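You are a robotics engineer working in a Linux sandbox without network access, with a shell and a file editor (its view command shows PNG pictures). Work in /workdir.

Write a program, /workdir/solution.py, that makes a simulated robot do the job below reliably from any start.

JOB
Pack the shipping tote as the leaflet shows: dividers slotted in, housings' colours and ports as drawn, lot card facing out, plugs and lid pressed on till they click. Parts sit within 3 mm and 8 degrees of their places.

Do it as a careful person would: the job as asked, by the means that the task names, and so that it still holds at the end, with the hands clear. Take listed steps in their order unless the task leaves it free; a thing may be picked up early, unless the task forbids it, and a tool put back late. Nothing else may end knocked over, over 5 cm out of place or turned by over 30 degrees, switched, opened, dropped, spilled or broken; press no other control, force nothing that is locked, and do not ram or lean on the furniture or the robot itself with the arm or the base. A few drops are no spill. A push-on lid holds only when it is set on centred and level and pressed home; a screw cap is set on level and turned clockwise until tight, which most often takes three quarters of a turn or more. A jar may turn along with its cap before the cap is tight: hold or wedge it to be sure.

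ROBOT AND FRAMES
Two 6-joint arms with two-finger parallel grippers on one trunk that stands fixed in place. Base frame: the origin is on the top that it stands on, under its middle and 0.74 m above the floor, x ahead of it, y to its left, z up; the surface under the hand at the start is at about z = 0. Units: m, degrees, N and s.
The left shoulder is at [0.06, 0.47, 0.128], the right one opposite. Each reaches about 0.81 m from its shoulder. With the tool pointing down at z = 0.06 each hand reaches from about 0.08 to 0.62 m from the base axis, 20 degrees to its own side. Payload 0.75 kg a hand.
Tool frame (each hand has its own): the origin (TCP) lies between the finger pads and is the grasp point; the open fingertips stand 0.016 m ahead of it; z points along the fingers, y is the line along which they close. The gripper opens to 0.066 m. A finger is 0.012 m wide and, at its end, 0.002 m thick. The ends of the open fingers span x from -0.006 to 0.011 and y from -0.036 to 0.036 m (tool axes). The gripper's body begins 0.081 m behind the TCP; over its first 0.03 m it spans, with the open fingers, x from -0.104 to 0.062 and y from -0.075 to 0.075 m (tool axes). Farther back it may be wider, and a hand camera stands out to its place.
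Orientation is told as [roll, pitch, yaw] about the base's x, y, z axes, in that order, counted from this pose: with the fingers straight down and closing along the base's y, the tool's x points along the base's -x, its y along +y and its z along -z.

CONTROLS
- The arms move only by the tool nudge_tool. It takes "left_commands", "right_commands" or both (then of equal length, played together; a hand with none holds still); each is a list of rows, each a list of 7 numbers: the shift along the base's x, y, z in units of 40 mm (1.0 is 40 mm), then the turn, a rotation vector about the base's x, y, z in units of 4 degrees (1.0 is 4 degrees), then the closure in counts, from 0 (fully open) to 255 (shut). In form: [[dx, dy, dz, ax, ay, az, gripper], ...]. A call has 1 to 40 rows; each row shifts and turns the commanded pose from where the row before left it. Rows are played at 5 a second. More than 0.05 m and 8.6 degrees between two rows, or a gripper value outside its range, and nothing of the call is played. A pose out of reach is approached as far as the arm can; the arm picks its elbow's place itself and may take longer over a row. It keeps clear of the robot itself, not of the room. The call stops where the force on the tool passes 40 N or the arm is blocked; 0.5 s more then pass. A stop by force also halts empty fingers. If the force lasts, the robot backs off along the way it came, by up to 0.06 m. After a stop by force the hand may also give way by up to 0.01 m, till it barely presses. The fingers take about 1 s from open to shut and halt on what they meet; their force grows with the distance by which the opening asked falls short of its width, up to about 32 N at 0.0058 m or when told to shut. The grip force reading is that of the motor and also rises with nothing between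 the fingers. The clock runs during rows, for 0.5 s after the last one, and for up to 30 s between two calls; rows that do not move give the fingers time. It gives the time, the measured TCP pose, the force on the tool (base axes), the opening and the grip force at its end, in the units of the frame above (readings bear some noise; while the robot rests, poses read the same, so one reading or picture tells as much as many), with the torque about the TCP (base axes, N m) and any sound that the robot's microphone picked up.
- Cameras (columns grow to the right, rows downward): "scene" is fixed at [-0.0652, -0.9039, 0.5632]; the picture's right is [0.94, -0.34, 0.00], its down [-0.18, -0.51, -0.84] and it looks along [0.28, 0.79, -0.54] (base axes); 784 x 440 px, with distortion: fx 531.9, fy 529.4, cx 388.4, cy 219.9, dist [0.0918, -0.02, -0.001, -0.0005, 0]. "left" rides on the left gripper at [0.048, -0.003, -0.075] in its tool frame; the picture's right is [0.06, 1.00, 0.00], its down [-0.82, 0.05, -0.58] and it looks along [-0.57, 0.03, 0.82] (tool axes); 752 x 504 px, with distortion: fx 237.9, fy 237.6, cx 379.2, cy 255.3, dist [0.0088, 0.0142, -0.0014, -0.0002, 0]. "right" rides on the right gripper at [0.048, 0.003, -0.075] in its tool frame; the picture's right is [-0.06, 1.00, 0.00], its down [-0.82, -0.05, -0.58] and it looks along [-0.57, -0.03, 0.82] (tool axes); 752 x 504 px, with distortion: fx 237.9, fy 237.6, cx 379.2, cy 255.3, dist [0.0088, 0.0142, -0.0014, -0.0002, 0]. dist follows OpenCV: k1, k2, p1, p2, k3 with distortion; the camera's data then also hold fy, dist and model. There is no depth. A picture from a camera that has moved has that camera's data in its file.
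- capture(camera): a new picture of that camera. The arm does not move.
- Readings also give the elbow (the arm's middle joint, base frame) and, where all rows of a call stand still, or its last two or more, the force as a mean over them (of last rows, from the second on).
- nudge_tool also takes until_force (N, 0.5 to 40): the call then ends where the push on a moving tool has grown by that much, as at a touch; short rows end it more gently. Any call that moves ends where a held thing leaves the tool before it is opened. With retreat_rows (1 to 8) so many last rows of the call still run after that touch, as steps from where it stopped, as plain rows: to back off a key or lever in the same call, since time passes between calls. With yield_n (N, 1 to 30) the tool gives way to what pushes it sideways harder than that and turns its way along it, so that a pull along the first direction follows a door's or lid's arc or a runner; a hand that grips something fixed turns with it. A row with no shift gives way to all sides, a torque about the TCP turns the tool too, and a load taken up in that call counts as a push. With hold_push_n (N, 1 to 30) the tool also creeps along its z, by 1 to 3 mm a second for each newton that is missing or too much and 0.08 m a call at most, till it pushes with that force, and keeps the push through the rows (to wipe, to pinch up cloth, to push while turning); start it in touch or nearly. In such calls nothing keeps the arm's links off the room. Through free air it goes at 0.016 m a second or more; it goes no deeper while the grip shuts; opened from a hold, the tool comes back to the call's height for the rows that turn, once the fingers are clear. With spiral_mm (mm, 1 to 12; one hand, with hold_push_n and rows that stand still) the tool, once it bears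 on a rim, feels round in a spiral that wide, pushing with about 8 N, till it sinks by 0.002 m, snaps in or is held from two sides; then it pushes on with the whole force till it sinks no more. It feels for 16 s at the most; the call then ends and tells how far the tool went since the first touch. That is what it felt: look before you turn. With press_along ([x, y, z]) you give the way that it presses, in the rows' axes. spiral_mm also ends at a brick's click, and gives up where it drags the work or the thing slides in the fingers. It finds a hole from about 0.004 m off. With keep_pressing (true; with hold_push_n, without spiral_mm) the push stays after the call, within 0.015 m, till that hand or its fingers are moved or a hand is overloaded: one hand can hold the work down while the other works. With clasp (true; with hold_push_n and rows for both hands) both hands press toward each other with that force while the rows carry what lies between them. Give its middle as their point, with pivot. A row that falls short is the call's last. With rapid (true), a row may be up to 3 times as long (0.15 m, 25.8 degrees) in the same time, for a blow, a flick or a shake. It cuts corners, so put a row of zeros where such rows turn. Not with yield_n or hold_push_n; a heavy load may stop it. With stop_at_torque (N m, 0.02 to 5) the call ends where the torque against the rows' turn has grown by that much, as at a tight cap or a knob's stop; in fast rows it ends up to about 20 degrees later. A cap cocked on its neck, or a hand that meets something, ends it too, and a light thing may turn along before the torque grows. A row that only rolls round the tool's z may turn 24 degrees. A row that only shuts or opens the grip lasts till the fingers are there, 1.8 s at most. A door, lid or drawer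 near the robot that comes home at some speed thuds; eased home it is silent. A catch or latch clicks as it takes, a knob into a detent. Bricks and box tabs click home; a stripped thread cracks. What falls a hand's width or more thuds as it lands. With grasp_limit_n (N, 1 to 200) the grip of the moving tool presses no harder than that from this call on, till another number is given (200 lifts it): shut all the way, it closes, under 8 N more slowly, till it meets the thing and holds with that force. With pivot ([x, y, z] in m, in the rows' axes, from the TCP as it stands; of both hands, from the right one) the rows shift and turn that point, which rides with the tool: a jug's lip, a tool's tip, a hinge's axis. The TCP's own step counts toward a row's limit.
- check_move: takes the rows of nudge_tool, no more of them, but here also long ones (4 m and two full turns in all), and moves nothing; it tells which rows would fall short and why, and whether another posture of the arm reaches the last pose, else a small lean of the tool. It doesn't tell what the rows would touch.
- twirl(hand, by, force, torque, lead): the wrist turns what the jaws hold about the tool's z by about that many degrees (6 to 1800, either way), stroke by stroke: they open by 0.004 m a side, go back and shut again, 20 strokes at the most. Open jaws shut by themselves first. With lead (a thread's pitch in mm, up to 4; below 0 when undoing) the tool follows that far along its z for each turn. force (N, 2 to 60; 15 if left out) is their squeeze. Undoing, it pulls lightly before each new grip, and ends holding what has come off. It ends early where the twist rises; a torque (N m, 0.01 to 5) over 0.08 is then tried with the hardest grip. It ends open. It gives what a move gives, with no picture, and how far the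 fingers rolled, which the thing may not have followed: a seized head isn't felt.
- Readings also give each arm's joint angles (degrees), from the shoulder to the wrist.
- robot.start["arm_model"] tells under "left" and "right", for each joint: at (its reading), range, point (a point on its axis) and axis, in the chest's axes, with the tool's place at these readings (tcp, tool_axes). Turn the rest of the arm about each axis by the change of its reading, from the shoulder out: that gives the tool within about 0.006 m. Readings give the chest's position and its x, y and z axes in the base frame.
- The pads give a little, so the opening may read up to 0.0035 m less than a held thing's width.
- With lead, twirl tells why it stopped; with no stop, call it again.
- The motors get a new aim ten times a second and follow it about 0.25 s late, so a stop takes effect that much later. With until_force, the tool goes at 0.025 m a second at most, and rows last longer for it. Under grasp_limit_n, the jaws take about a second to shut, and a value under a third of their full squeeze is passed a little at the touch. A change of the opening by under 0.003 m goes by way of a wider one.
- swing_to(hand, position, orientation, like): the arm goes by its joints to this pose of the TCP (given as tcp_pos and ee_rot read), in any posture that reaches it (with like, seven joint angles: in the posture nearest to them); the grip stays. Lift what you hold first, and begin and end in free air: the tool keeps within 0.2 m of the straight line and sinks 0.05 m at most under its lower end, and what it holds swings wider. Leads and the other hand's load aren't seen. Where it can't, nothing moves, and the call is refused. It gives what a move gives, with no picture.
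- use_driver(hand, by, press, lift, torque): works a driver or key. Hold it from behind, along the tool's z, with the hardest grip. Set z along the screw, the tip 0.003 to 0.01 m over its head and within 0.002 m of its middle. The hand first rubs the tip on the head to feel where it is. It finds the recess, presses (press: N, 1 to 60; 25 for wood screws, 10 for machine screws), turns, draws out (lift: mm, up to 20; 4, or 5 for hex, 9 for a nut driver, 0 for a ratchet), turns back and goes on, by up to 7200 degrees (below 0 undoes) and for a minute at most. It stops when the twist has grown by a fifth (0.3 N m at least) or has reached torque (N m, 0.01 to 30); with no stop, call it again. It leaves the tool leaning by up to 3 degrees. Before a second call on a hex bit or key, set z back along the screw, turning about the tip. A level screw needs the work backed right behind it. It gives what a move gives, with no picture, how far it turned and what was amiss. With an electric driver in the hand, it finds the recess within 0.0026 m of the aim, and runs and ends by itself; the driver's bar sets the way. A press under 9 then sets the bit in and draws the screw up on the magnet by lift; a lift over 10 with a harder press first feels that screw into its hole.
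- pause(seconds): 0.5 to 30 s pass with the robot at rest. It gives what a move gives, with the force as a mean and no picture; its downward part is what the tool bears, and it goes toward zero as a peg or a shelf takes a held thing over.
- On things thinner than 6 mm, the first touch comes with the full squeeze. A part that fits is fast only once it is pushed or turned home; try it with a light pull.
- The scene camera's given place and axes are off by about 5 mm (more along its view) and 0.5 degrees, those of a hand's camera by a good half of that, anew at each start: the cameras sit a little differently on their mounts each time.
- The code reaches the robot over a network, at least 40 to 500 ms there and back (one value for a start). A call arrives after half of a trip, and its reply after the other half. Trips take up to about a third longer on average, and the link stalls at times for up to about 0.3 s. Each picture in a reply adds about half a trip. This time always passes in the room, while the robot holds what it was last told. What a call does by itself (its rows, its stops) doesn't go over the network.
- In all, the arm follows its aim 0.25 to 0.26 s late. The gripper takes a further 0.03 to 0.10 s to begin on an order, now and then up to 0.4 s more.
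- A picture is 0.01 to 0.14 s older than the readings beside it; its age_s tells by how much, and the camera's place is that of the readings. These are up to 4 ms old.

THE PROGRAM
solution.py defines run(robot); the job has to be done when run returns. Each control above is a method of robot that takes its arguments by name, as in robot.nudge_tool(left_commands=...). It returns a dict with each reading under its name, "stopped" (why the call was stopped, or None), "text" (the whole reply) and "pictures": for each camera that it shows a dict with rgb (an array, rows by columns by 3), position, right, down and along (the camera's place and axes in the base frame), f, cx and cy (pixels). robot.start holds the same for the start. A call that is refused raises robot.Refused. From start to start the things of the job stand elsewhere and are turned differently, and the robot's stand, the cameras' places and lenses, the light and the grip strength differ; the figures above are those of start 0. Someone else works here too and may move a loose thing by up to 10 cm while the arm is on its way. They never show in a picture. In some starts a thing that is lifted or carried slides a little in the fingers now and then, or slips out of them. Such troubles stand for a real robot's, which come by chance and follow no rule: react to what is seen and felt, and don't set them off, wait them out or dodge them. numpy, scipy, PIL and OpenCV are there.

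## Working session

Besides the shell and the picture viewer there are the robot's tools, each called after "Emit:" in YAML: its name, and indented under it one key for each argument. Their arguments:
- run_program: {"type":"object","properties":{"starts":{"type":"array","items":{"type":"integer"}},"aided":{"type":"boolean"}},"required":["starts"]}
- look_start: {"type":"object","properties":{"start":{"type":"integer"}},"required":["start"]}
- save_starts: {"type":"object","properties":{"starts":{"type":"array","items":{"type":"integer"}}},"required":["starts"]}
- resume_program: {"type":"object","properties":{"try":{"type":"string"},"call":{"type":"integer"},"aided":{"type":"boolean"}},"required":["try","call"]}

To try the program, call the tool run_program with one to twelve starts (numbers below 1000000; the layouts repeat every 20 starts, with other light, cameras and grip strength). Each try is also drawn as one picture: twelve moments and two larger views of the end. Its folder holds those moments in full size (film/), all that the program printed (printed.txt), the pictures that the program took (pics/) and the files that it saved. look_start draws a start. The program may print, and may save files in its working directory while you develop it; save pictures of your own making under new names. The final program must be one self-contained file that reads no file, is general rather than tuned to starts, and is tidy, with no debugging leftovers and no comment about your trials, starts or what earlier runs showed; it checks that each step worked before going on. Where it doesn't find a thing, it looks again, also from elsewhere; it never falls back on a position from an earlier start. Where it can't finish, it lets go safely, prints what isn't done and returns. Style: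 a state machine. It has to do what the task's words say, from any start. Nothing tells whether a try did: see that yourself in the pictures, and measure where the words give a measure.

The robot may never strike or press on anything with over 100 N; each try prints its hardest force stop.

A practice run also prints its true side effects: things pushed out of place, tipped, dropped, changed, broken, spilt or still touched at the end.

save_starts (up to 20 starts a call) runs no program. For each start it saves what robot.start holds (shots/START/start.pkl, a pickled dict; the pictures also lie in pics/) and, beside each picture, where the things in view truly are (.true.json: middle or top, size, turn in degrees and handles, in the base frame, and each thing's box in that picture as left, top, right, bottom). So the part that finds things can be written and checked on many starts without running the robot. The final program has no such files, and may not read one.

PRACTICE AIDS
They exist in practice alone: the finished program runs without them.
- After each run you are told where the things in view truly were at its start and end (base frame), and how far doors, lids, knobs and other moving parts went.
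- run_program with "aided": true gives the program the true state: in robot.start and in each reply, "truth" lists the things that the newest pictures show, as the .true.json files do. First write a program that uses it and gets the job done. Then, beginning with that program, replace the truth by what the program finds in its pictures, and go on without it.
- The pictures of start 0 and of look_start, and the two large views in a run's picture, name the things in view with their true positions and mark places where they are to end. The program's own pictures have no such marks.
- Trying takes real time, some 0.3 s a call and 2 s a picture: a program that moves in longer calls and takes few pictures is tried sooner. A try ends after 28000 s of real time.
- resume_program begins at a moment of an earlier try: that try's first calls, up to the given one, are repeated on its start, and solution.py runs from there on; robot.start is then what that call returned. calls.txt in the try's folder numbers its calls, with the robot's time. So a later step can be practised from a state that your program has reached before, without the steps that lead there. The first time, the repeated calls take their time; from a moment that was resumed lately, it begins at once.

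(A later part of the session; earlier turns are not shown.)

```bash
cd /workdir && wc -l src/*.py && tail -150 runs/043_start89/calls.txt | cut -c1-220
```

```text
   154 src/10_geometry.py
   351 src/20_shapes.py
   328 src/30_vision.py
    85 src/40_calibration.py
   277 src/50_arm.py
   270 src/60_recognition.py
   183 src/70_scene.py
   369 src/80_planner.py
   177 src/85_surveyor.py
   415 src/88_handler.py
   254 src/90_packer.py
  2863 total
565 842.1 s nudge_tool
566 842.2 s capture
567 844.7 s nudge_tool
568 844.8 s capture
569 848.3 s nudge_tool
570 848.4 s capture
571 850.4 s nudge_tool
572 850.5 s capture
573 852.2 s nudge_tool
574 852.3 s capture
575 855.4 s nudge_tool
576 855.5 s capture
577 859.4 s nudge_tool
578 859.5 s capture
579 862.0 s nudge_tool
580 862.0 s capture
581 863.8 s nudge_tool
582 863.8 s capture
583 867.6 s nudge_tool
584 867.6 s capture
585 872.8 s nudge_tool
586 872.8 s capture
587 876.8 s nudge_tool
588 876.8 s capture
589 879.8 s nudge_tool
590 879.8 s capture
591 881.3 s nudge_tool
592 881.4 s capture
593 883.1 s nudge_tool
594 883.2 s capture
595 886.9 s nudge_tool
596 887.0 s capture
597 891.1 s nudge_tool
598 891.2 s capture
599 893.5 s nudge_tool
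600 893.6 s capture
601 895.8 s nudge_tool
602 895.8 s capture
603 898.3 s nudge_tool
604 898.4 s capture
605 901.4 s nudge_tool
606 904.8 s nudge_tool
607 904.8 s capture
608 908.2 s nudge_tool
609 908.3 s capture
610 911.3 s nudge_tool
611 911.3 s capture
612 914.0 s nudge_tool
613 914.1 s capture
614 916.0 s nudge_tool
615 916.1 s capture
616 918.6 s nudge_tool
617 918.7 s capture
618 921.0 s nudge_tool
619 924.0 s nudge_tool
620 924.1 s capture
621 925.6 s nudge_tool
622 925.6 s capture
623 927.9 s nudge_tool
624 928.0 s capture
625 929.5 s nudge_tool
626 929.5 s capture
627 935.0 s nudge_tool
628 935.0 s capture
629 940.4 s nudge_tool
630 940.4 s capture
631 943.1 s nudge_tool
632 943.2 s capture
633 945.9 s nudge_tool
634 945.9 s capture
635 949.8 s nudge_tool
636 949.9 s capture
637 952.0 s nudge_tool
638 952.0 s capture
639 953.8 s nudge_tool
640 953.8 s capture
641 957.0 s nudge_tool
642 957.0 s capture
643 960.9 s nudge_tool
644 961.0 s capture
645 963.5 s nudge_tool
646 963.6 s capture
647 965.3 s nudge_tool
648 965.4 s capture
649 969.0 s nudge_tool
650 969.1 s capture
651 974.2 s nudge_tool
652 974.3 s capture
653 978.2 s nudge_tool
654 978.3 s capture
655 981.2 s nudge_tool
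656 981.3 s capture
657 982.8 s nudge_tool
658 982.8 s capture
659 984.5 s nudge_tool
660 984.6 s capture
661 988.3 s nudge_tool
662 988.4 s capture
663 993.3 s nudge_tool
664 993.4 s capture
665 996.1 s nudge_tool
666 996.2 s capture
667 1000.1 s nudge_tool
668 1000.1 s capture
669 1002.9 s nudge_tool
670 1002.9 s capture
671 1004.6 s nudge_tool
672 1004.7 s capture
673 1008.4 s nudge_tool
674 1008.5 s capture
675 1014.7 s nudge_tool
676 1014.7 s capture
677 1019.5 s nudge_tool
678 1019.6 s capture
679 1022.0 s nudge_tool
680 1022.1 s capture
681 1024.3 s nudge_tool
682 1024.3 s capture
683 1026.9 s nudge_tool
684 1027.0 s capture
685 1029.5 s nudge_tool
686 1033.4 s nudge_tool
687 1033.4 s capture
688 1036.0 s nudge_tool
689 1036.0 s capture
690 1039.1 s nudge_tool
691 1039.2 s capture
692 1041.8 s nudge_tool
693 1041.8 s capture
694 1044.2 s nudge_tool
695 1046.4 s nudge_tool
696 1046.5 s capture
697 1049.1 s nudge_tool
698 1049.2 s capture
699 1051.8 s nudge_tool
700 1051.9 s capture
701 1054.6 s nudge_tool
702 1054.7 s capture
703 1058.6 s nudge_tool
704 1058.7 s capture
705 1061.4 s nudge_tool
706 1061.5 s capture
707 1063.2 s nudge_tool
708 1063.3 s capture
709 1067.0 s nudge_tool
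710 1067.1 s capture
711 1073.3 s nudge_tool
712 1073.3 s capture
713 1077.1 s nudge_tool
714 1079.3 s nudge_tool
```

View /workdir/v/m.png

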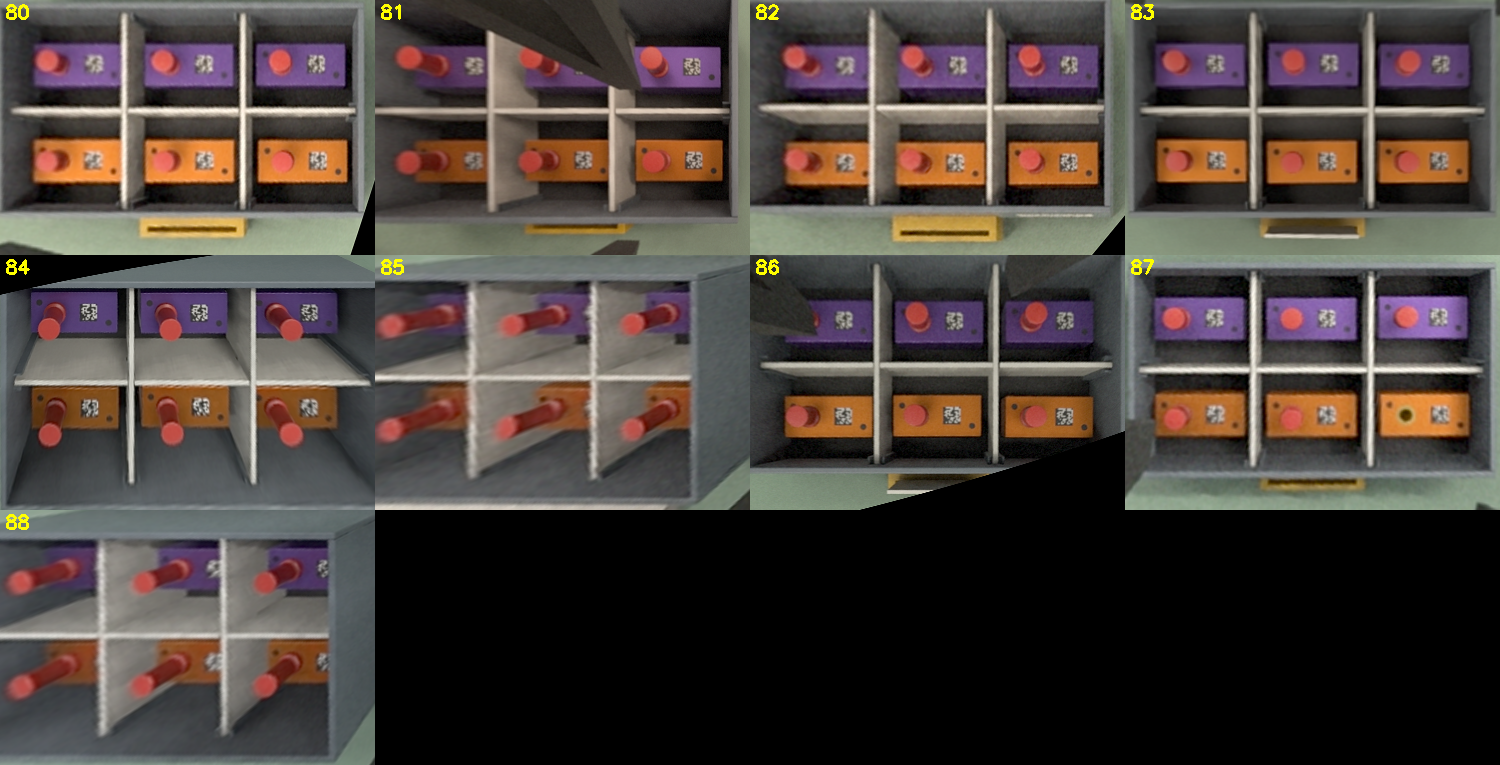

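```bash
cd /workdir && cat src/80_planner.py
```

```text
# ------------------------------------------------------------------ planning

HOVER = 0.055
AWKWARD, DEAD_END = 8.0, 30.0

# An arm keeps these points of its hand at least so far from the axis of its own foot.
HAND_CORE = np.array([(0, 40, -94), (0, -40, -94), (0, 0, -196), (0, 0, -20)]) * MM
FOOT_ZONE = 0.135


def viewpoint(subject, azimuth, elevation, distance):
    """The tool pose that puts a subject in the part of the picture above the fingers."""
    return (shift(*subject) @ turn_z(azimuth) @ turn_y(elevation - 90 * DEG) @ shift(z=distance)
            @ turn_y(11 * DEG) @ DOWNWARD @ shift(-0.048, 0, 0.075))


def bearing(arm, point):
    return np.arctan2(point[1] - arm.shoulder[1], point[0] - arm.shoulder[0])


@dataclass
class Leg:
    """One pick and place: the arm, the tool's pose on the part, and the part's two poses.

    It ends in the tote if it is final, in the other hand if it has a taker, else on the table.
    One that slides drags the part under the fingertips instead of lifting it.
    """
    arm: Arm
    shape: Shape
    grip: Grip
    grasp: np.ndarray
    cost: float
    source: np.ndarray
    target: np.ndarray = None
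    final: bool = True
    taker: "Leg" = None
    slides: bool = False

    @property
    def in_place(self):
        """Whether the part is in its place already, and only wants pushing or straightening."""
        off = difference(self.source, self.target)
        if self.shape is CARD:
            return (self.final and length(off[:3] * (1, 1, 2)) < 7 * MM
                    and length(off[3:]) < 20 * DEG)
        return (self.final and self.shape in (PLUG, LID) and self.source[2, 2] > 0.98
                and length(off[:3] * (2, 2, 1)) < 7 * MM)


def grasps(shape, pace):
    """The ways to hold a shape, as a grip and the tool's pose in the shape's frame."""
    for grip, spin, tilt in product(shape.grips, (0, np.pi), np.arange(-180, 180, pace) * DEG):
        if not (spin and shape.twins > 1 and grip.frame[2, 2] > 0.9):
            yield grip, (grip.frame @ turn_z(spin) @ turn_y(tilt) @ DOWNWARD
                         @ shift(*grip.depth * UP - FINGERTIP))


def apart(one, other):
    """Whether two hands can hold a part in these ways at the same time."""
    between = inverse(one.grasp) @ other.grasp
    if not -0.51 < between[2, 2] < 0.51:
        return False
    for pose, a, b in ((between, one, other), (inverse(between), other, one)):
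        body, fingers = apply(pose, HAND_POINTS), apply(pose, finger_points(b.grip.width + 0.016))
        solids = [(np.eye(4), solid) for solid in HAND_SOLIDS + finger_solids(a.grip.width)]
        if clearance(fingers, solids) < 5 * MM or clearance(body, solids) < 0.02:
            return False
    return True


def room_for_fingers(pose, width, near):
    """How near the fingers come to anything; their very tips may touch."""
    return clearance(apply(raised(pose, 1.5 * MM), finger_points(width)), near)


def cheapest(legs):
    return min(filter(None, legs), key=lambda leg: leg.cost, default=None)


class Planner:
    """Chooses grasps and ways on which the hands keep clear, and takes the arms along them."""

    def __init__(self, scene):
        self.scene = scene

    @staticmethod
    def home(arm):
        return arm.posture(standing(0.3, arm.shoulder[1] * 0.92, 0, 0.2) @ DOWNWARD)

    def room(self, arm, postures, solids):
        """How near the hand and its load come to anything, at each of these postures."""
        points = [HAND_POINTS, finger_points(arm.asked_opening)[::3]]
        if arm.held:
            points.append(apply(arm.held.pose, arm.held.shape.body.skeleton()))
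        tools = [self.scene.calibration.tool(arm.name, q) for q in postures]
        swept = np.array([apply(tool, np.vstack(points)) for tool in tools])
        room = swept[..., 2].min(1)
        for pose, solid in solids:
            room = np.minimum(room, solid.distance(apply(inverse(pose), swept)).min(1))
        return room

    def _surroundings(self, arm):
        other = self.scene.other(arm)
        held = other.held.within(other.tool).solids if other.held else []
        return self.scene.obstacles() + [(other.tool, solid) for solid in HAND_SOLIDS] + held

    def route(self, arm, goal):
        """Postures by which an arm gets to another without a touch; None if there are none."""
        solids = self._surroundings(arm)
        drawn_in = [np.r_[q[0], self.home(arm)[1:5], q[5]] for q in (arm.q, goal)]
        high = [arm.nearest(raised(self.scene.calibration.tool(arm.name, q), 0.05), 10 * DEG)
                for q in (arm.q, goal)]
        ends = self.room(arm, [arm.q, goal], solids).min()
        best, best_room = None, min(ends - 2 * MM, 6 * MM)
        for via in ([], high, drawn_in[:1], drawn_in[1:], drawn_in, [high[0], *drawn_in, high[1]]):
            way = [arm.q, *via, goal]
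            steps = [np.linspace(a, b, int(abs((b - a) * (3, 3, 2, 1, 1, 1)).max() / 0.15) + 2)
                     for a, b in zip(way, way[1:])]
            room = self.room(arm, np.vstack(steps), solids).min()
            if room > min(ends - 2 * MM, 0.02):
                return way[1:]
            if room > best_room:
                best, best_room = way[1:], room
        return best

    def freer_roll(self, arm, angle):
        """The last joint's reading after a turn by this angle, to the side with more room."""
        postures = [arm.q + side * angle * np.eye(6)[5] for side in (1, -1)]
        near = nearby(self._surroundings(arm), arm.tool[:3, 3], 0.3)
        return max(postures, key=lambda q: (arm.allows(q), clearance(
            apply(self.scene.calibration.tool(arm.name, q), HAND_POINTS), near)))[5]

    def withdraw(self, arm):
        """Lifts a hand that is down among the things, and takes it clear of its arm's foot."""
        for _ in range(2):
            if self.room(arm, [arm.q], self.scene.obstacles())[0] < 8 * MM:
                arm.move(raised(arm.tool, HOVER), 0.08)
        out = arm.tool[:3, 3] - arm.shoulder
        if length(out[:2]) < FOOT_ZONE + 0.035 and out[2] < 0.03:
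            arm.move(shift(*0.05 * unit(out[:2]), 0.04) @ arm.tool)

    def go(self, arm, goal):
        """Takes an arm to a posture by a free route; tells if there is one."""
        self.withdraw(arm)
        if arm.held is None:
            arm.asked_opening = WIDEST
        route = self.route(arm, goal)
        if route:
            arm.follow(route)
        return bool(route)

    def present(self, arm, eye):
        """Rolls a hand, no more than it takes, so that the mark on its load faces an eye."""
        def cost(q):
            pose = self.scene.calibration.tool(arm.name, q) @ arm.held.pose
            facing = unit(apply(inverse(pose), eye)) @ arm.held.shape.mark.normal
            return 0.1 * abs(q[5] - arm.q[5]) - min(facing, 0.6)

        postures = [np.r_[arm.q[:5], roll] for roll in np.arange(-165, 166, 15) * DEG]
        return any(self.go(arm, q) for q in sorted(postures, key=cost)[:6])

    def park(self, arm):
        home = self.home(arm)
        if abs(arm.q - home)[:5].max() > 8 * DEG and not self.go(arm, home):
            raise Trouble(f"the {arm.name} hand has no way back")

    def travel(self, arm, pose, alone=True):
        """Takes a hand to a pose, with the other one out of the way; tells if it could."""
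        goal, other = arm.posture(pose), self.scene.other(arm)
        if not arm.allows(goal):
            return False
        if alone and other.tool[1, 3] * np.sign(other.shoulder[1]) < 0.36:
            self.park(other)
        return self.go(arm, goal)

    def view_from(self, arm, poses, alone=True, room=0.02):
        """Takes a hand to the first of these poses that is free."""
        solids = self.scene.obstacles() if alone else self._surroundings(arm)
        return any(arm.allows(arm.posture(pose))
                   and self.room(arm, [arm.posture(pose)], solids)[0] > room
                   and self.travel(arm, pose, alone) for pose in poses)

    def effort(self, arm, pose, width, near):
        """How awkward a tool pose and the way down to it are; infinite if impossible."""
        wrist = pose[:3, 3] - HAND * pose[:3, 2] - arm.shoulder
        if pose[2, 2] > -np.cos(62 * DEG) or length(wrist) > UPPER_ARM + FOREARM + 0.02:
            return np.inf
        body, fingers = apply(pose, HAND_POINTS), apply(pose, finger_points(width))
        if body[:, 2].min() < 6 * MM or fingers[:, 2].min() < -MM:
            return np.inf
        low, high = arm.posture(pose), arm.posture(raised(pose, HOVER + 0.01))
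        if not (arm.allows(low) and arm.allows(high) and abs(low[5]) < 166 * DEG):
            return np.inf
        body_room = min(clearance(np.vstack([body, body + HOVER * UP]), near), body[:, 2].min())
        finger_room = room_for_fingers(pose, width, near)
        foot_room = length((apply(pose, HAND_CORE) - arm.shoulder)[:, :2]).min() - FOOT_ZONE
        if body_room < 6 * MM or finger_room < -0.4 * MM or foot_room < 0:
            return np.inf
        lean = np.arccos(np.clip(-pose[2, 2], -1, 1))
        return ((lean / (25 * DEG)) ** 2 + (max(55 * DEG - high[2], 0) / (20 * DEG)) ** 2
                + 0.3 * (low[5] / np.pi) ** 2 + max(1 - body_room / 0.025, 0) * 3
                + max(1 - finger_room / 0.005, 0) * 2 + max(1 - finger_room / MM, 0) * 6
                + max(1 - foot_room / 0.025, 0) * 6 + 4 * arm.mishaps_near(low))

    def picks(self, part, pace=15, near=None):
        """Legs, as yet without a target, for all ways to take a part; the easiest first."""
        if near is None:
            near = nearby(self.scene.obstacles(but=part), part.middle, 0.22)
        poses = part.shape.alike(part.levelled)
        legs = [cheapest(Leg(arm, part.shape, grip, grasp,
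                             grip.cost + self.effort(arm, pose @ grasp, grip.width, near), pose)
                         for pose in poses)
                for arm, (grip, grasp) in product(self.scene.arms, grasps(part.shape, pace))]
        return sorted((leg for leg in legs if leg.cost < np.inf), key=lambda leg: leg.cost)

    def onto(self, part, picks, target, bound=np.inf):
        """The easiest of these picks that can end at a pose; None if none is under the bound."""
        near, best = nearby(self.scene.obstacles(but=part), target[:3, 3], 0.22), None
        for leg, pose in product(picks, part.shape.alike(target)):
            if leg.cost < bound:
                cost = leg.cost + self.effort(leg.arm, pose @ leg.grasp, leg.grip.width, near)
                if cost < bound:
                    best, bound = replace(leg, cost=cost, target=pose), cost
        return best

    def free_places(self, part):
        """Places on the table with room for a part, those that both arms reach best first."""
        grid = np.array(list(product(np.arange(0.05, 0.55, 0.01), np.arange(-0.5, 0.5, 0.01),
                                     [0.012])))
        room = np.min([solid.distance(apply(inverse(pose), grid))
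                       for pose, solid in self.scene.obstacles(but=part)], axis=0)
        room -= length(part.shape.body.half[:2])
        stretch = np.max([length((grid - arm.shoulder)[:, :2]) for arm in self.scene.arms], 0)
        wanted = 0.035 if part.upright else 0.14
        cost = np.where(room > 0.016, stretch + 3 * np.maximum(wanted - room, 0), np.inf)
        while cost.min() < np.inf:
            best = grid[np.argmin(cost)]
            yield standing(*best[:2])
            cost[length(grid - best) < 0.05] = np.inf

    @staticmethod
    def lays(shape, place, quarters):
        """A shape's poses on a place, so many quarter turns from upright."""
        turns = [motion(np.r_[0, 0, 0, shape.axle] * quarters * sense * np.pi / 2)
                 for sense in (1, -1)[:1 + (quarters == 1)]]
        yaws = np.arange(0, 359 / (1 if quarters else shape.twins), 30) * DEG
        return [shape.resting(place @ turn_z(yaw), turn) for turn in turns for yaw in yaws]

    def relay(self, part, picks, target):
        """A leg that stands a part on the table, where it is best picked for its place."""
        finishes, best = self.picks(Thing(part.shape, target)), None
        for place in islice(self.free_places(part), 8):
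            for halfway in self.lays(part.shape, place, 0):
                bound = best.cost if best else np.inf
                first = self.onto(part, picks, halfway, bound)
                second = first and self.onto(part, finishes, halfway, bound - first.cost)
                if first:
                    cost = first.cost + (second.cost if second else DEAD_END)
                    best = cheapest([best, replace(first, cost=cost, final=False)])
        return best

    def roll(self, part, picks):
        """A leg that lays a fallen part a quarter nearer to upright, or where that can be done."""
        quarters = max(round(np.arccos(np.clip(part.pose[2, 2], -1, 1)) / (np.pi / 2)), 1)
        for level, place in product(range(1, quarters + 1), islice(self.free_places(part), 6)):
            legs = [self.onto(part, picks, pose) for pose in self.lays(part.shape, place, level)]
            for leg in sorted(filter(None, legs), key=lambda leg: leg.cost):
                near = nearby(self.scene.obstacles(but=part), place[:3, 3], 0.22)
                later = self.picks(Thing(part.shape, leg.target), 5, near)
                if any(self.onto(part, later, pose)
                       for pose in self.lays(part.shape, place, level - 1)):
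                    return replace(leg, final=False)
        return None

    def meeting(self, giver, taker):
        """The giver's leg to where both hands hold the part at ease; None if there is none."""
        a, b = giver.grasp, taker.grasp
        up = -unit(a[:3, 2] + b[:3, 2])
        left = unit(b[:3, 2] - a[:3, 2]) * np.sign(giver.arm.shoulder[1])
        held = frame([np.cross(left, up), left, up]) @ shift(*-(a[:3, 3] + b[:3, 3]) / 2)
        height = 0.075 - Thing(giver.shape, held).corners[:, 2].min()
        legs, tote = [], Thing(TOTE, self.scene.tote)
        for x, y in product((0.17, 0.27), (-0.12, 0.0, 0.12)):
            near = nearby(self.scene.obstacles(), np.array([x, y, height]), 0.22)
            for yaw in (0, 25 * DEG, -25 * DEG):
                part = Thing(giver.shape, standing(x, y, yaw, height) @ held)
                if clearance(apply(part.pose, part.shape.body.skeleton()), near) > 0.015:
                    cost = sum(leg.cost + self.effort(leg.arm, part.pose @ leg.grasp, 0.03, near)
                               for leg in (giver, taker))
                    cost += 2 * (tote.distance((x, y, 0)) < 0.03)
                    legs.append(replace(giver, cost=cost, target=part.pose, final=False,
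                                        taker=taker))
        return cheapest(leg for leg in legs if leg.cost < np.inf)

    def pass_on(self, part, picks, target):
        """A leg that gives a part to the other hand, to be packed or given back in a new grasp."""
        def variants(legs):
            return [replace(leg, grasp=turn @ leg.grasp)
                    for leg in legs for turn in part.shape.alike(np.eye(4))]

        def pairs(givers, takers):
            return ((a, b) for a, b in sorted(product(givers, takers),
                                              key=lambda pair: pair[0].cost + pair[1].cost)
                    if a.arm is not b.arm and apart(a, b))

        def meetings(givers, takers):
            return filter(None, (self.meeting(*pair) for pair in islice(pairs(givers, takers), 40)))

        finishes = variants(self.picks(Thing(part.shape, target)))
        leg = cheapest(islice(meetings(picks, finishes), 8))
        if leg:
            return leg
        helpers = variants(Leg(arm, part.shape, grip, grasp, 100 * grip.width, part.pose)
                           for arm in self.scene.arms for grip, grasp in grasps(part.shape, 45))
        return next((leg for giver, helper in pairs(picks, helpers)
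                     if any(meetings([helper], finishes))
                     and (leg := self.meeting(giver, helper))), None)

    def drag(self, part):
        """A leg that slides a part to where it can be taken; None if there is none."""
        shape, near = part.shape, nearby(self.scene.obstacles(but=part), part.middle, 0.28)
        along = part.pose[:3, np.argmax(shape.body.half)]
        top = shape.body.crossing(shape.body.middle, part.pose[2, :3], 0)[1]
        on_top = standing(*part.middle[:2], np.arctan2(along[0], -along[1]), part.middle[2] + top)
        grip = Grip(inverse(part.pose) @ on_top, min(shape.body.half.max() - 0.008, 0.04), 0.0)
        presses = self.picks(Thing(replace(shape, grips=[grip], twins=1), part.pose), 15, near)
        skin = apply(part.pose, shape.body.skeleton(0.006)) + 2 * MM * UP
        for far, way in product((0.012, 0.025, 0.04, 0.06), compass(16)):
            step = far * (on_top[:3, :3] @ way)
            swept = np.vstack([skin + share * step for share in np.arange(1, 0, -2 * MM / far)])
            if clearance(swept, near) < min(clearance(skin, near), 0) - 0.5 * MM:
                continue
            moved, beyond = part.within(shift(*step)), shift(*1.25 * step) @ part.pose
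            able = (leg for leg in presses
                    if self.effort(leg.arm, beyond @ leg.grasp, grip.width, near) < np.inf)
            leg = next(able, None)
            if leg and any(pick.cost < AWKWARD for pick in self.picks(moved, 15, near)):
                return replace(leg, target=beyond, slides=True)
        return None

    def put_aside(self, part, hold):
        """A leg that lays a held part on the table, turned as it is."""
        places = islice(self.free_places(part), 20)
        turn = frame(hold.source[:3, :3])
        legs = (self.onto(part, [hold], raised(part.shape.resting(place @ turn_z(yaw), turn), drop))
                for drop, place, yaw in product((0, 0.02), places, np.arange(4) * 90 * DEG))
        return next((replace(leg, final=False) for leg in legs if leg), None)

    def fish_out(self, part):
        """A leg that takes a part by whatever can be got at, and lays it aside."""
        shape = part.shape
        any_way = replace(shape, grips=[*shape.grips, *shape.nips],
                          twins=36 if shape is PLUG else shape.twins)
        legs = (self.put_aside(part, replace(leg, shape=shape))
                for leg in self.picks(Thing(any_way, part.pose), 5)[:8])
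        return next(filter(None, legs), None)

    def plan(self, part, picks, target):
        """The next leg of a part's way to its place; None if there is none."""
        direct = self.onto(part, picks, target)
        if direct and direct.cost < AWKWARD or not picks:
            return direct
        if part.shape.axle is None:
            return direct or self.pass_on(part, picks, target)
        relay = self.relay(part, picks, target)
        if relay and not (direct and part.upright and direct.cost < relay.cost + 3):
            return relay
        return direct or self.roll(part, picks)
```

```bash
cd /workdir && cat src/88_handler.py
```

```text
# ------------------------------------------------------------------ handling

@dataclass(eq=False)
class Place:
    """A part's pose in the tote, how far above that it first may touch, and its push.

    A divider passes the rim turned by its skew, which gives both its ends room. A housing
    goes in with a lean away from the wall, which gives the finger room; it is a plug's carrier.
    """
    shape: Shape
    pose: np.ndarray
    entry: float
    push: float
    clicks: bool = False
    skew: float = 0.0
    lean: float = 0.0
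    carrier: "Place" = None

    def target(self, tote):
        return tote @ self.pose @ turn_x(self.lean)


PURPLE_ROW, ORANGE_ROW = (
    [Place(shape, shift(x, side * 0.033, 0.004), 0.005, 3, lean=side * 2.5 * DEG)
     for x in (-0.076, 0.0, 0.076)] for shape, side in ((PURPLE_HOUSING, 1), (ORANGE_HOUSING, -1)))
PLUG_PLACES = [Place(PLUG, carrier.pose @ shift(*PORT - PLUG_STEM * UP), 0.006, 13, clicks=True,
                     carrier=carrier) for carrier in PURPLE_ROW + ORANGE_ROW]
CARD_PLACE = Place(CARD, shift(0, -0.0802, 0.008), 0.012, 4)
LID_PLACE = Place(LID, shift(z=0.043), 0.007, 22, clicks=True)
STEPS = (
    [Place(LONG_DIVIDER, shift(z=0.009), 0.032, 6, skew=14 * DEG)],
    [Place(SHORT_DIVIDER, standing(x, 0, 90 * DEG, 0.009), 0.032, 6, skew=22 * DEG)
     for x in (-0.038, 0.038)],
    PURPLE_ROW,
    ORANGE_ROW,
    PLUG_PLACES,
    [CARD_PLACE],
    [LID_PLACE],
)


def squared(pose, grip):
    """A part's pose in tool axes, once the pads have centred and squared it."""
    between = pose @ grip.frame
    axis = between[:3, 1] * np.sign(between[1, 1])
    return shift(y=-between[1, 3]) @ turned_about(pose, between[:3, 3], np.cross(axis, (0, 1, 0)))


def nearest_alike(shape, pose, wanted):
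    return min(shape.alike(pose), key=lambda alike: length(difference(alike, wanted)[3:]))


class Handler:
    """Picks parts up, carries them and sets them in, measuring before each touch."""

    def __init__(self, scene, planner):
        self.scene, self.planner = scene, planner

    def measure(self, arm, view, part, mm):
        """Fits a loose part anew; tells if it is still there, and turned as it was."""
        inside = inverse(self.scene.tote) @ part.pose
        if self.scene.in_tote(part) and self.scene.track_tote(arm, view):
            part.pose = self.scene.tote @ inside
            # A plug in a gap shows too little of itself, so the tote tells where it is.
            if part.shape is PLUG and self.scene.in_tote(part, 0) and part.middle[2] < 0.026:
                return view.share((part.corners + part.middle) / 2, RED) > 0.1
        settled = part.corners[:, 2].min() < 3 * MM and abs(part.pose[2, :3]).max() > 0.995
        lean = 0.3 if settled else 3
        doubt = (on_table(part.pose, mm, mm, 0.5 if settled or part.upright else 1.5, lean)
                 + self.scene.calibration.doubt(arm.name, arm.q, part.pose))
        screens = [solid for solid in self.scene.obstacles(but=part)
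                   if nearby([solid], part.middle, 0.1)]
        fit = resting_match(view, part, doubt, screens)
        shown = contrast(view, Thing(part.shape, fit.pose))
        marked = shown is None or shown > (FAINT if part.shape.twins == 1 else -FAINT)
        if marked and (fit.good() or fit.good(0.42, 36)):
            part.pose = fit.pose
            return True
        self.scene.lose(part)
        self.scene.notice(view)
        return False

    def measure_held(self, arm, viewer, view):
        """Fits a held part, which may have slid in the fingers; tells if it fits."""
        held, into = arm.held.within(arm.tool), adjoint(inverse(arm.held.pose) @ shift(*FINGERTIP))
        doubt = arm.held.doubt + into @ spread(0.15, 0.2) @ into.T
        if viewer is not arm:
            doubt = doubt + spread(0.6, 0.3)
        edge_on = held.shape.colour & WHITE and abs(apply(inverse(held.pose), view.eye)[1]) < 0.02
        unseen = np.array([1, 0, 1, 0, 1, 0]) * (0.99 if edge_on else 0)
        screens = self.scene.tote_solids() + self.scene.screens(viewer, loads=False)
        fit = match(view, held, doubt * np.outer(1 - unseen, 1 - unseen), screens, search=False)
        if not (fit.good(0.9) or edge_on):
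            slid = doubt + into @ spread((6, 0.3, 3), (0.5, 10, 0.5)) @ into.T
            fit = slid_match(view, held, slid, screens, fit)
        if fit.good():
            arm.held.pose = inverse(arm.tool) @ fit.pose
            arm.held.doubt = fit.covariance + doubt * np.outer(unseen, unseen)
        return fit.good()

    def measure_packed(self, view, thing, mm=1.0, degrees=1.5):
        """Fits a part in the tote anew; tells if it fits."""
        screens = [] if thing.shape is LID else self.scene.tote_solids(but=thing)
        others = [arm.held.within(arm.tool) for arm in self.scene.arms if arm.held]
        others += filter(self.scene.in_tote, self.scene.loose)
        screens += [solid for other in others for solid in other.solids]
        fit = resting_match(view, thing.within(self.scene.tote), spread(mm, degrees), screens)
        if fit.good():
            thing.pose = inverse(self.scene.tote) @ fit.pose
        return fit.good()

    def room(self, pose, width, part=None):
        near = nearby(self.scene.obstacles(but=part), pose[:3, 3], 0.15)
        return room_for_fingers(pose, width, near)

    def opening(self, pose, width, least, part=None):
        """As wide as there is room for at a pose, up to 8 mm on either side of a part."""
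        return min(width + 2 * np.clip(self.room(pose, width, part), least, 8 * MM), WIDEST)

    def take(self, arm, part, grip):
        """Shuts the fingers on a part; tells if they hold it."""
        in_hand = squared(inverse(arm.tool) @ part.pose, grip)
        opened = arm.asked_opening
        arm.grip(0)
        nips = part.shape.nips
        widths = [nip.width for nip in nips] if any(grip is nip for nip in nips) else [grip.width]
        if not max(min(widths) - 0.004, min(widths) / 4) < arm.opening < max(widths) + 0.002:
            arm.mishaps.append(arm.q)
            arm.grip(opened)
            return False
        into = adjoint(inverse(in_hand) @ shift(*FINGERTIP))
        doubt = into @ spread((1 + part.shape.body.half[0] * 10, 0.5, 0.7), (1, 1.5, 1)) @ into.T
        arm.held = Load(part.shape, in_hand, doubt=doubt, width=arm.opening)
        return True

    def hover(self, arm, pose, height=HOVER):
        if not self.planner.travel(arm, raised(pose, height)):
            arm.mishaps.append(arm.posture(pose))
            raise Trouble(f"there is no way for the {arm.name} hand")

    def reach(self, part, leg):
        """Takes the fingers down to a part; gives the view from above, or None if they fail.

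        Into the tote they go along their own length, which keeps their tips off the walls.
        """
        arm, width, tight = leg.arm, leg.grip.width, self.scene.in_tote(part)

        def goal(back=0.0):
            pose = part.levelled @ leg.grasp
            return pose @ shift(z=-1.3 * back) if tight else raised(pose, back)

        part.pose = leg.source
        self.hover(arm, goal())
        view = self.scene.look(arm)
        if not self.measure(arm, view, part, 3):
            return None
        if length(difference(part.pose, leg.source)[:3]) > 0.012:
            return None
        least = (1.8 if tight else 3) * MM
        arm.asked_opening = width if leg.slides else self.opening(goal(), width, least, part)
        arm.move(goal(0.024))
        if not self.measure(arm, self.scene.look(arm), part, 1):
            return None
        if arm.jammed or self.room(goal(), width, part) < -MM:
            arm.mishaps.append(arm.q)
            return None
        arm.settle(goal(0.02), across=1.2 * MM, height=6 * MM, tries=3)
        for back in (0.009, 0.0) if tight else (0.0,):
            arm.move(goal(back), 0.04)
            arm.settle(goal(back), FINGERTIP, across=(1 if tight else 1.5) * MM, height=MM, tries=3)
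        if leg.slides or part.flat:
            arm.touch_down(4 * MM)
            arm.bear(1.5, 2 * MM)
        else:
            arm.touch_down(arm.tool[2, 3] - goal()[2, 3] - 0.5 * MM)
        return view

    def pick(self, part, leg):
        """Grips a part and lifts it; tells if it has it, and nothing else with it."""
        arm, before = leg.arm, self.reach(part, leg)
        if not (before and self.take(arm, part, leg.grip)):
            return False
        self.scene.forget(part)
        leg.source = part.pose
        if leg.in_place:
            return True
        if part.on_edge:
            # A plate that leans would jam in its slot, so its top is first brought over its foot.
            overhang = np.clip(part.pose[2, 1], -0.14, 0.14) * (leg.grip.frame[2, 3] - 5 * MM)
            arm.settle(shift(*overhang * part.pose[:3, 1]) @ part.levelled @ leg.grasp, FINGERTIP,
                       across=1.5 * MM, height=3 * MM, tries=3)
        gripped = arm.tool
        arm.move(raised(gripped, HOVER), 0.08)
        if part.on_edge and (arm.burdened or wood_has_moved(before, self.scene.look(arm))):
            arm.move(gripped, 0.04)
            self.release(arm)
            self.scene.remember(part)
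        return bool(arm.held)

    def drag(self, part, leg):
        if self.reach(part, leg):
            leg.arm.wipe(leg.target[:3, 3] - leg.source[:3, 3], 2.5)
            part.pose = leg.arm.tool @ inverse(leg.grasp)

    def hand_over(self, leg):
        """Holds a part out, and has the other hand take it."""
        giver, taker, grasp = leg.arm, leg.taker.arm, leg.taker.grasp

        def goal(back):
            return giver.tool @ giver.held.pose @ grasp @ shift(z=-back)

        if not self.planner.travel(giver, leg.target @ leg.grasp):
            raise Trouble("there is no way to the other hand")
        self.measure_held(giver, giver, self.scene.look(giver))
        if not self.planner.travel(taker, goal(0.06), alone=False):
            raise Trouble("the other hand cannot get at the part")
        giver.held.doubt = giver.held.doubt + spread(2, 0.7)
        taker.asked_opening = leg.taker.grip.width + 0.016
        for back in (0.03, 0.0):
            if not self.measure_held(giver, taker, self.scene.look(taker)):
                giver.grip(0)
            taker.move(goal(back), 0.04)
            taker.settle(goal(back), across=1.2 * MM, height=1.2 * MM, tries=4)
        if not self.take(taker, giver.held.within(giver.tool), leg.taker.grip):
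            taker.move(goal(0.06))
            raise Trouble("the other hand did not get hold of the part")
        giver.held = None
        giver.grip(giver.opening + 0.016)
        giver.move(giver.tool @ shift(z=-0.06))

    def observe(self, arm, target):
        """Brings the other hand to where it sees a held part from the side; tells if it could."""
        height, slants = 0.075, ((35, 0.25), (35, 0.3), (25, 0.35))
        if arm.held.shape is LID:
            height, slants = 0.005, ((41, 0.32), (35, 0.36), (28, 0.4))
        viewer, subject = self.scene.other(arm), np.r_[target[:2, 3], height]
        azimuths = bearing(viewer, subject) + np.array([0, 20, -20, 40, -40, 60, -60]) * DEG
        poses = [viewpoint(subject, azimuth, elevation * DEG, distance)
                 for (elevation, distance), azimuth in product(slants, azimuths)
                 if abs(np.sin(azimuth - heading(target))) > 0.5]
        return self.planner.view_from(viewer, poses, alone=False, room=0.03)

    def read_card(self, arm):
        """Turns a held card until the other hand sees its print, and then back."""
        viewer, straight = self.scene.other(arm), arm.q
        for turns in range(3):
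            view = self.scene.look(viewer)
            fits = self.measure_held(arm, viewer, view)
            card = faced([view], arm.held.within(arm.tool))
            shown = contrast(view, card) or 0
            if fits or shown > 0.5:
                arm.held.pose = inverse(arm.tool) @ card.pose
                if shown > PLAIN and (not turns or self.planner.go(arm, straight)):
                    return
            self.planner.present(arm, view.eye)
        raise Trouble("the lot card's print cannot be made out")

    def sight(self, arm, viewers, place):
        """Measures a place and the held part in the same pictures; tells if the place is seen."""
        seen = []
        for viewer in viewers:
            view = self.scene.look(viewer)
            hidden = viewer is arm and place.shape is LID
            tracked = len(viewers) == 1 if hidden else self.scene.follow_tote(viewer, view)
            if place.carrier:
                housing = self.scene.filled[place.carrier]
                tracked &= self.measure_packed(view, housing, (0.7, 0.7, 0.2), (0.3, 0.3, 1))
                # The port mirrors the plug's red, which would spoil the plug's outline.
                view.cover(apply(self.scene.tote @ housing.pose, PORT + 5 * MM * compass(12)), 2)
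            seen.append((tracked, self.measure_held(arm, viewer, view)))
        place_seen, part_seen = np.any(seen, axis=0)
        if not part_seen:
            arm.grip(0)
        return place_seen

    def goal(self, leg, place):
        """The tool's pose when the held part is seated."""
        target = place.target(self.scene.tote)
        if place.carrier:
            housing = self.scene.filled[place.carrier].within(self.scene.tote)
            target[:2, 3] = apply(housing.pose, PORT)[:2]
        target = nearest_alike(place.shape, target, leg.target)
        if length(difference(target, leg.target)[:3]) > 0.02:
            raise Trouble("the tote has moved")
        return self.holding(leg, target)

    @staticmethod
    def holding(leg, pose):
        """The tool's pose when the held part has this one."""
        if length(as_step(leg.arm.held.pose @ leg.grasp)[3:]) > 9 * DEG:
            raise Trouble(f"the {leg.shape.name} has turned in the fingers")
        return pose @ inverse(leg.arm.held.pose)

    def insert(self, leg, place):
        """Lines the held part up over its place, seats it and lets go."""
        arm, viewers = leg.arm, [leg.arm]
        if leg.in_place:
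            if not place.clicks:
                arm.settle(self.goal(leg, place), FINGERTIP, height=3 * MM)
            if not place.clicks or self.snap(arm, place, 2 * MM, feel=True):
                return self.release(arm)
            arm.move(raised(arm.tool, HOVER), 0.08)
        self.hover(arm, self.goal(leg, place), HOVER + 0.01)
        if place.shape.colour & (WHITE | BLUE) and self.observe(arm, leg.target):
            viewers.insert(0, self.scene.other(arm))
            if place.shape is CARD:
                self.read_card(arm)
        for attempt in range(4):
            if not self.sight(arm, viewers, place):
                arm.mishaps.append(arm.q)
                raise Trouble(f"the {place.shape.name}'s place is not where it was")
            lift = place.entry + (0.016 if place.skew else 0.007)
            arm.move(raised(self.goal(leg, place), lift), 0.06)
            if self.sight(arm, viewers, place) or attempt:
                if place.skew:
                    self.pass_rim(arm, raised(self.goal(leg, place), place.entry), place.skew)
                    self.sight(arm, viewers, place)
                if self.seat(arm, self.goal(leg, place), place, feel=attempt > 1):
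                    return self.release(arm)
            arm.move(raised(self.goal(leg, place), HOVER), 0.06)
        arm.held.balked = True
        raise Trouble(f"the {place.shape.name} does not go in")

    def pass_rim(self, arm, goal, skew):
        """Takes a divider, turned aside, down between the walls to just above a pose."""
        foot = arm.held.pose[:3, 3]
        self.scene.calibration.tote_touched()
        arm.settle(arm.undipped(raised(goal, 0.007), 0.007), foot, 1.2 * MM, 2.5 * MM)
        straight = arm.q[5]
        arm.roll_to(self.planner.freer_roll(arm, skew))
        for aim in (5.5, 7, 7):
            height = -arm.miss(goal, foot)[2]
            if height > 7.5 * MM:
                arm.dip(max(height - aim * MM, MM))
        arm.roll_to(straight)

    def seat(self, arm, goal, place, feel):
        """Dips the part into its place, feeling round if asked to; tells if it is home."""
        foot, clicks = arm.held.pose[:3, 3], arm.clicks

        def height():
            return -arm.miss(goal, foot)[2]

        def home():
            return height() < 0.4 * place.entry and length(arm.miss(goal, foot)[:2]) < 6 * MM

        def entered():
            return height() < place.entry - 2.5 * MM

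        def blocked():
            return arm.touches if place.skew or place.clicks else arm.force[2] > 6

        self.scene.calibration.tote_touched()
        arm.settle(arm.undipped(raised(goal, place.entry), 3.5 * MM), foot, twist=0.5 * DEG)
        for _ in range(3):
            if not (entered() or blocked()):
                arm.dip(min(height() - place.entry + 3.5 * MM, 6 * MM))
        if place.clicks:
            return arm.clicks > clicks or self.snap(arm, place, height(), feel)
        if place.lean and (entered() or not blocked()):
            arm.push(place.push, foot, height())
        elif entered() and not (place.skew and blocked()):
            arm.press(place.push, height())
        if feel and not (place.skew or home()):
            arm.press(6, height(), spiral_mm=3)
        return home()

    @staticmethod
    def snap(arm, place, depth, feel):
        """Pushes a part down, if need be harder or feeling round; tells if it clicked."""
        clicks = arm.clicks
        for newtons in (place.push, place.push + 8):
            if arm.clicks == clicks:
                arm.push(newtons, arm.held.pose[:3, 3], depth)
        if feel and arm.clicks == clicks:
            arm.press(place.push + 2, depth, spiral_mm=3)
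        return arm.clicks > clicks

    def unburden(self, arm):
        """Lowers and lets go of a part that has brought the tote up with it."""
        for _ in range(12):
            if arm.moment < 0.5 * arm.FRICTION:
                arm.dip(6 * MM)
        self.release(arm)

    def abandon(self, arm):
        """Lowers a part, wherever it is, until it rests on something, and lets go."""
        for _ in range(8):
            if not arm.touches:
                height = arm.held.within(arm.tool).corners[:, 2].min()
                arm.bear(3, min(height, 0.07))
        self.release(arm)

    def release(self, arm):
        least, arm.held = (1.6 if arm.held.shape is CARD else 3) * MM, None
        arm.grip(self.opening(arm.tool, arm.opening, least))
        arm.move(raised(arm.tool, HOVER), 0.08)

    def set_down(self, leg):
        """Stands the held part on the table, and gives it as it stands there."""
        arm = leg.arm
        self.hover(arm, self.holding(leg, leg.target))
        self.measure_held(arm, arm, self.scene.look(arm))
        goal, foot = self.holding(leg, leg.target), arm.held.pose[:3, 3]
        arm.move(raised(goal, 0.005), 0.06)
        for _ in range(4):
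            height = -arm.miss(goal, foot)[2]
            if height > 0.7 * MM and not arm.jammed:
                arm.dip(height)
        part = arm.held.within(arm.tool)
        self.release(arm)
        self.scene.remember(part)
        return part
```

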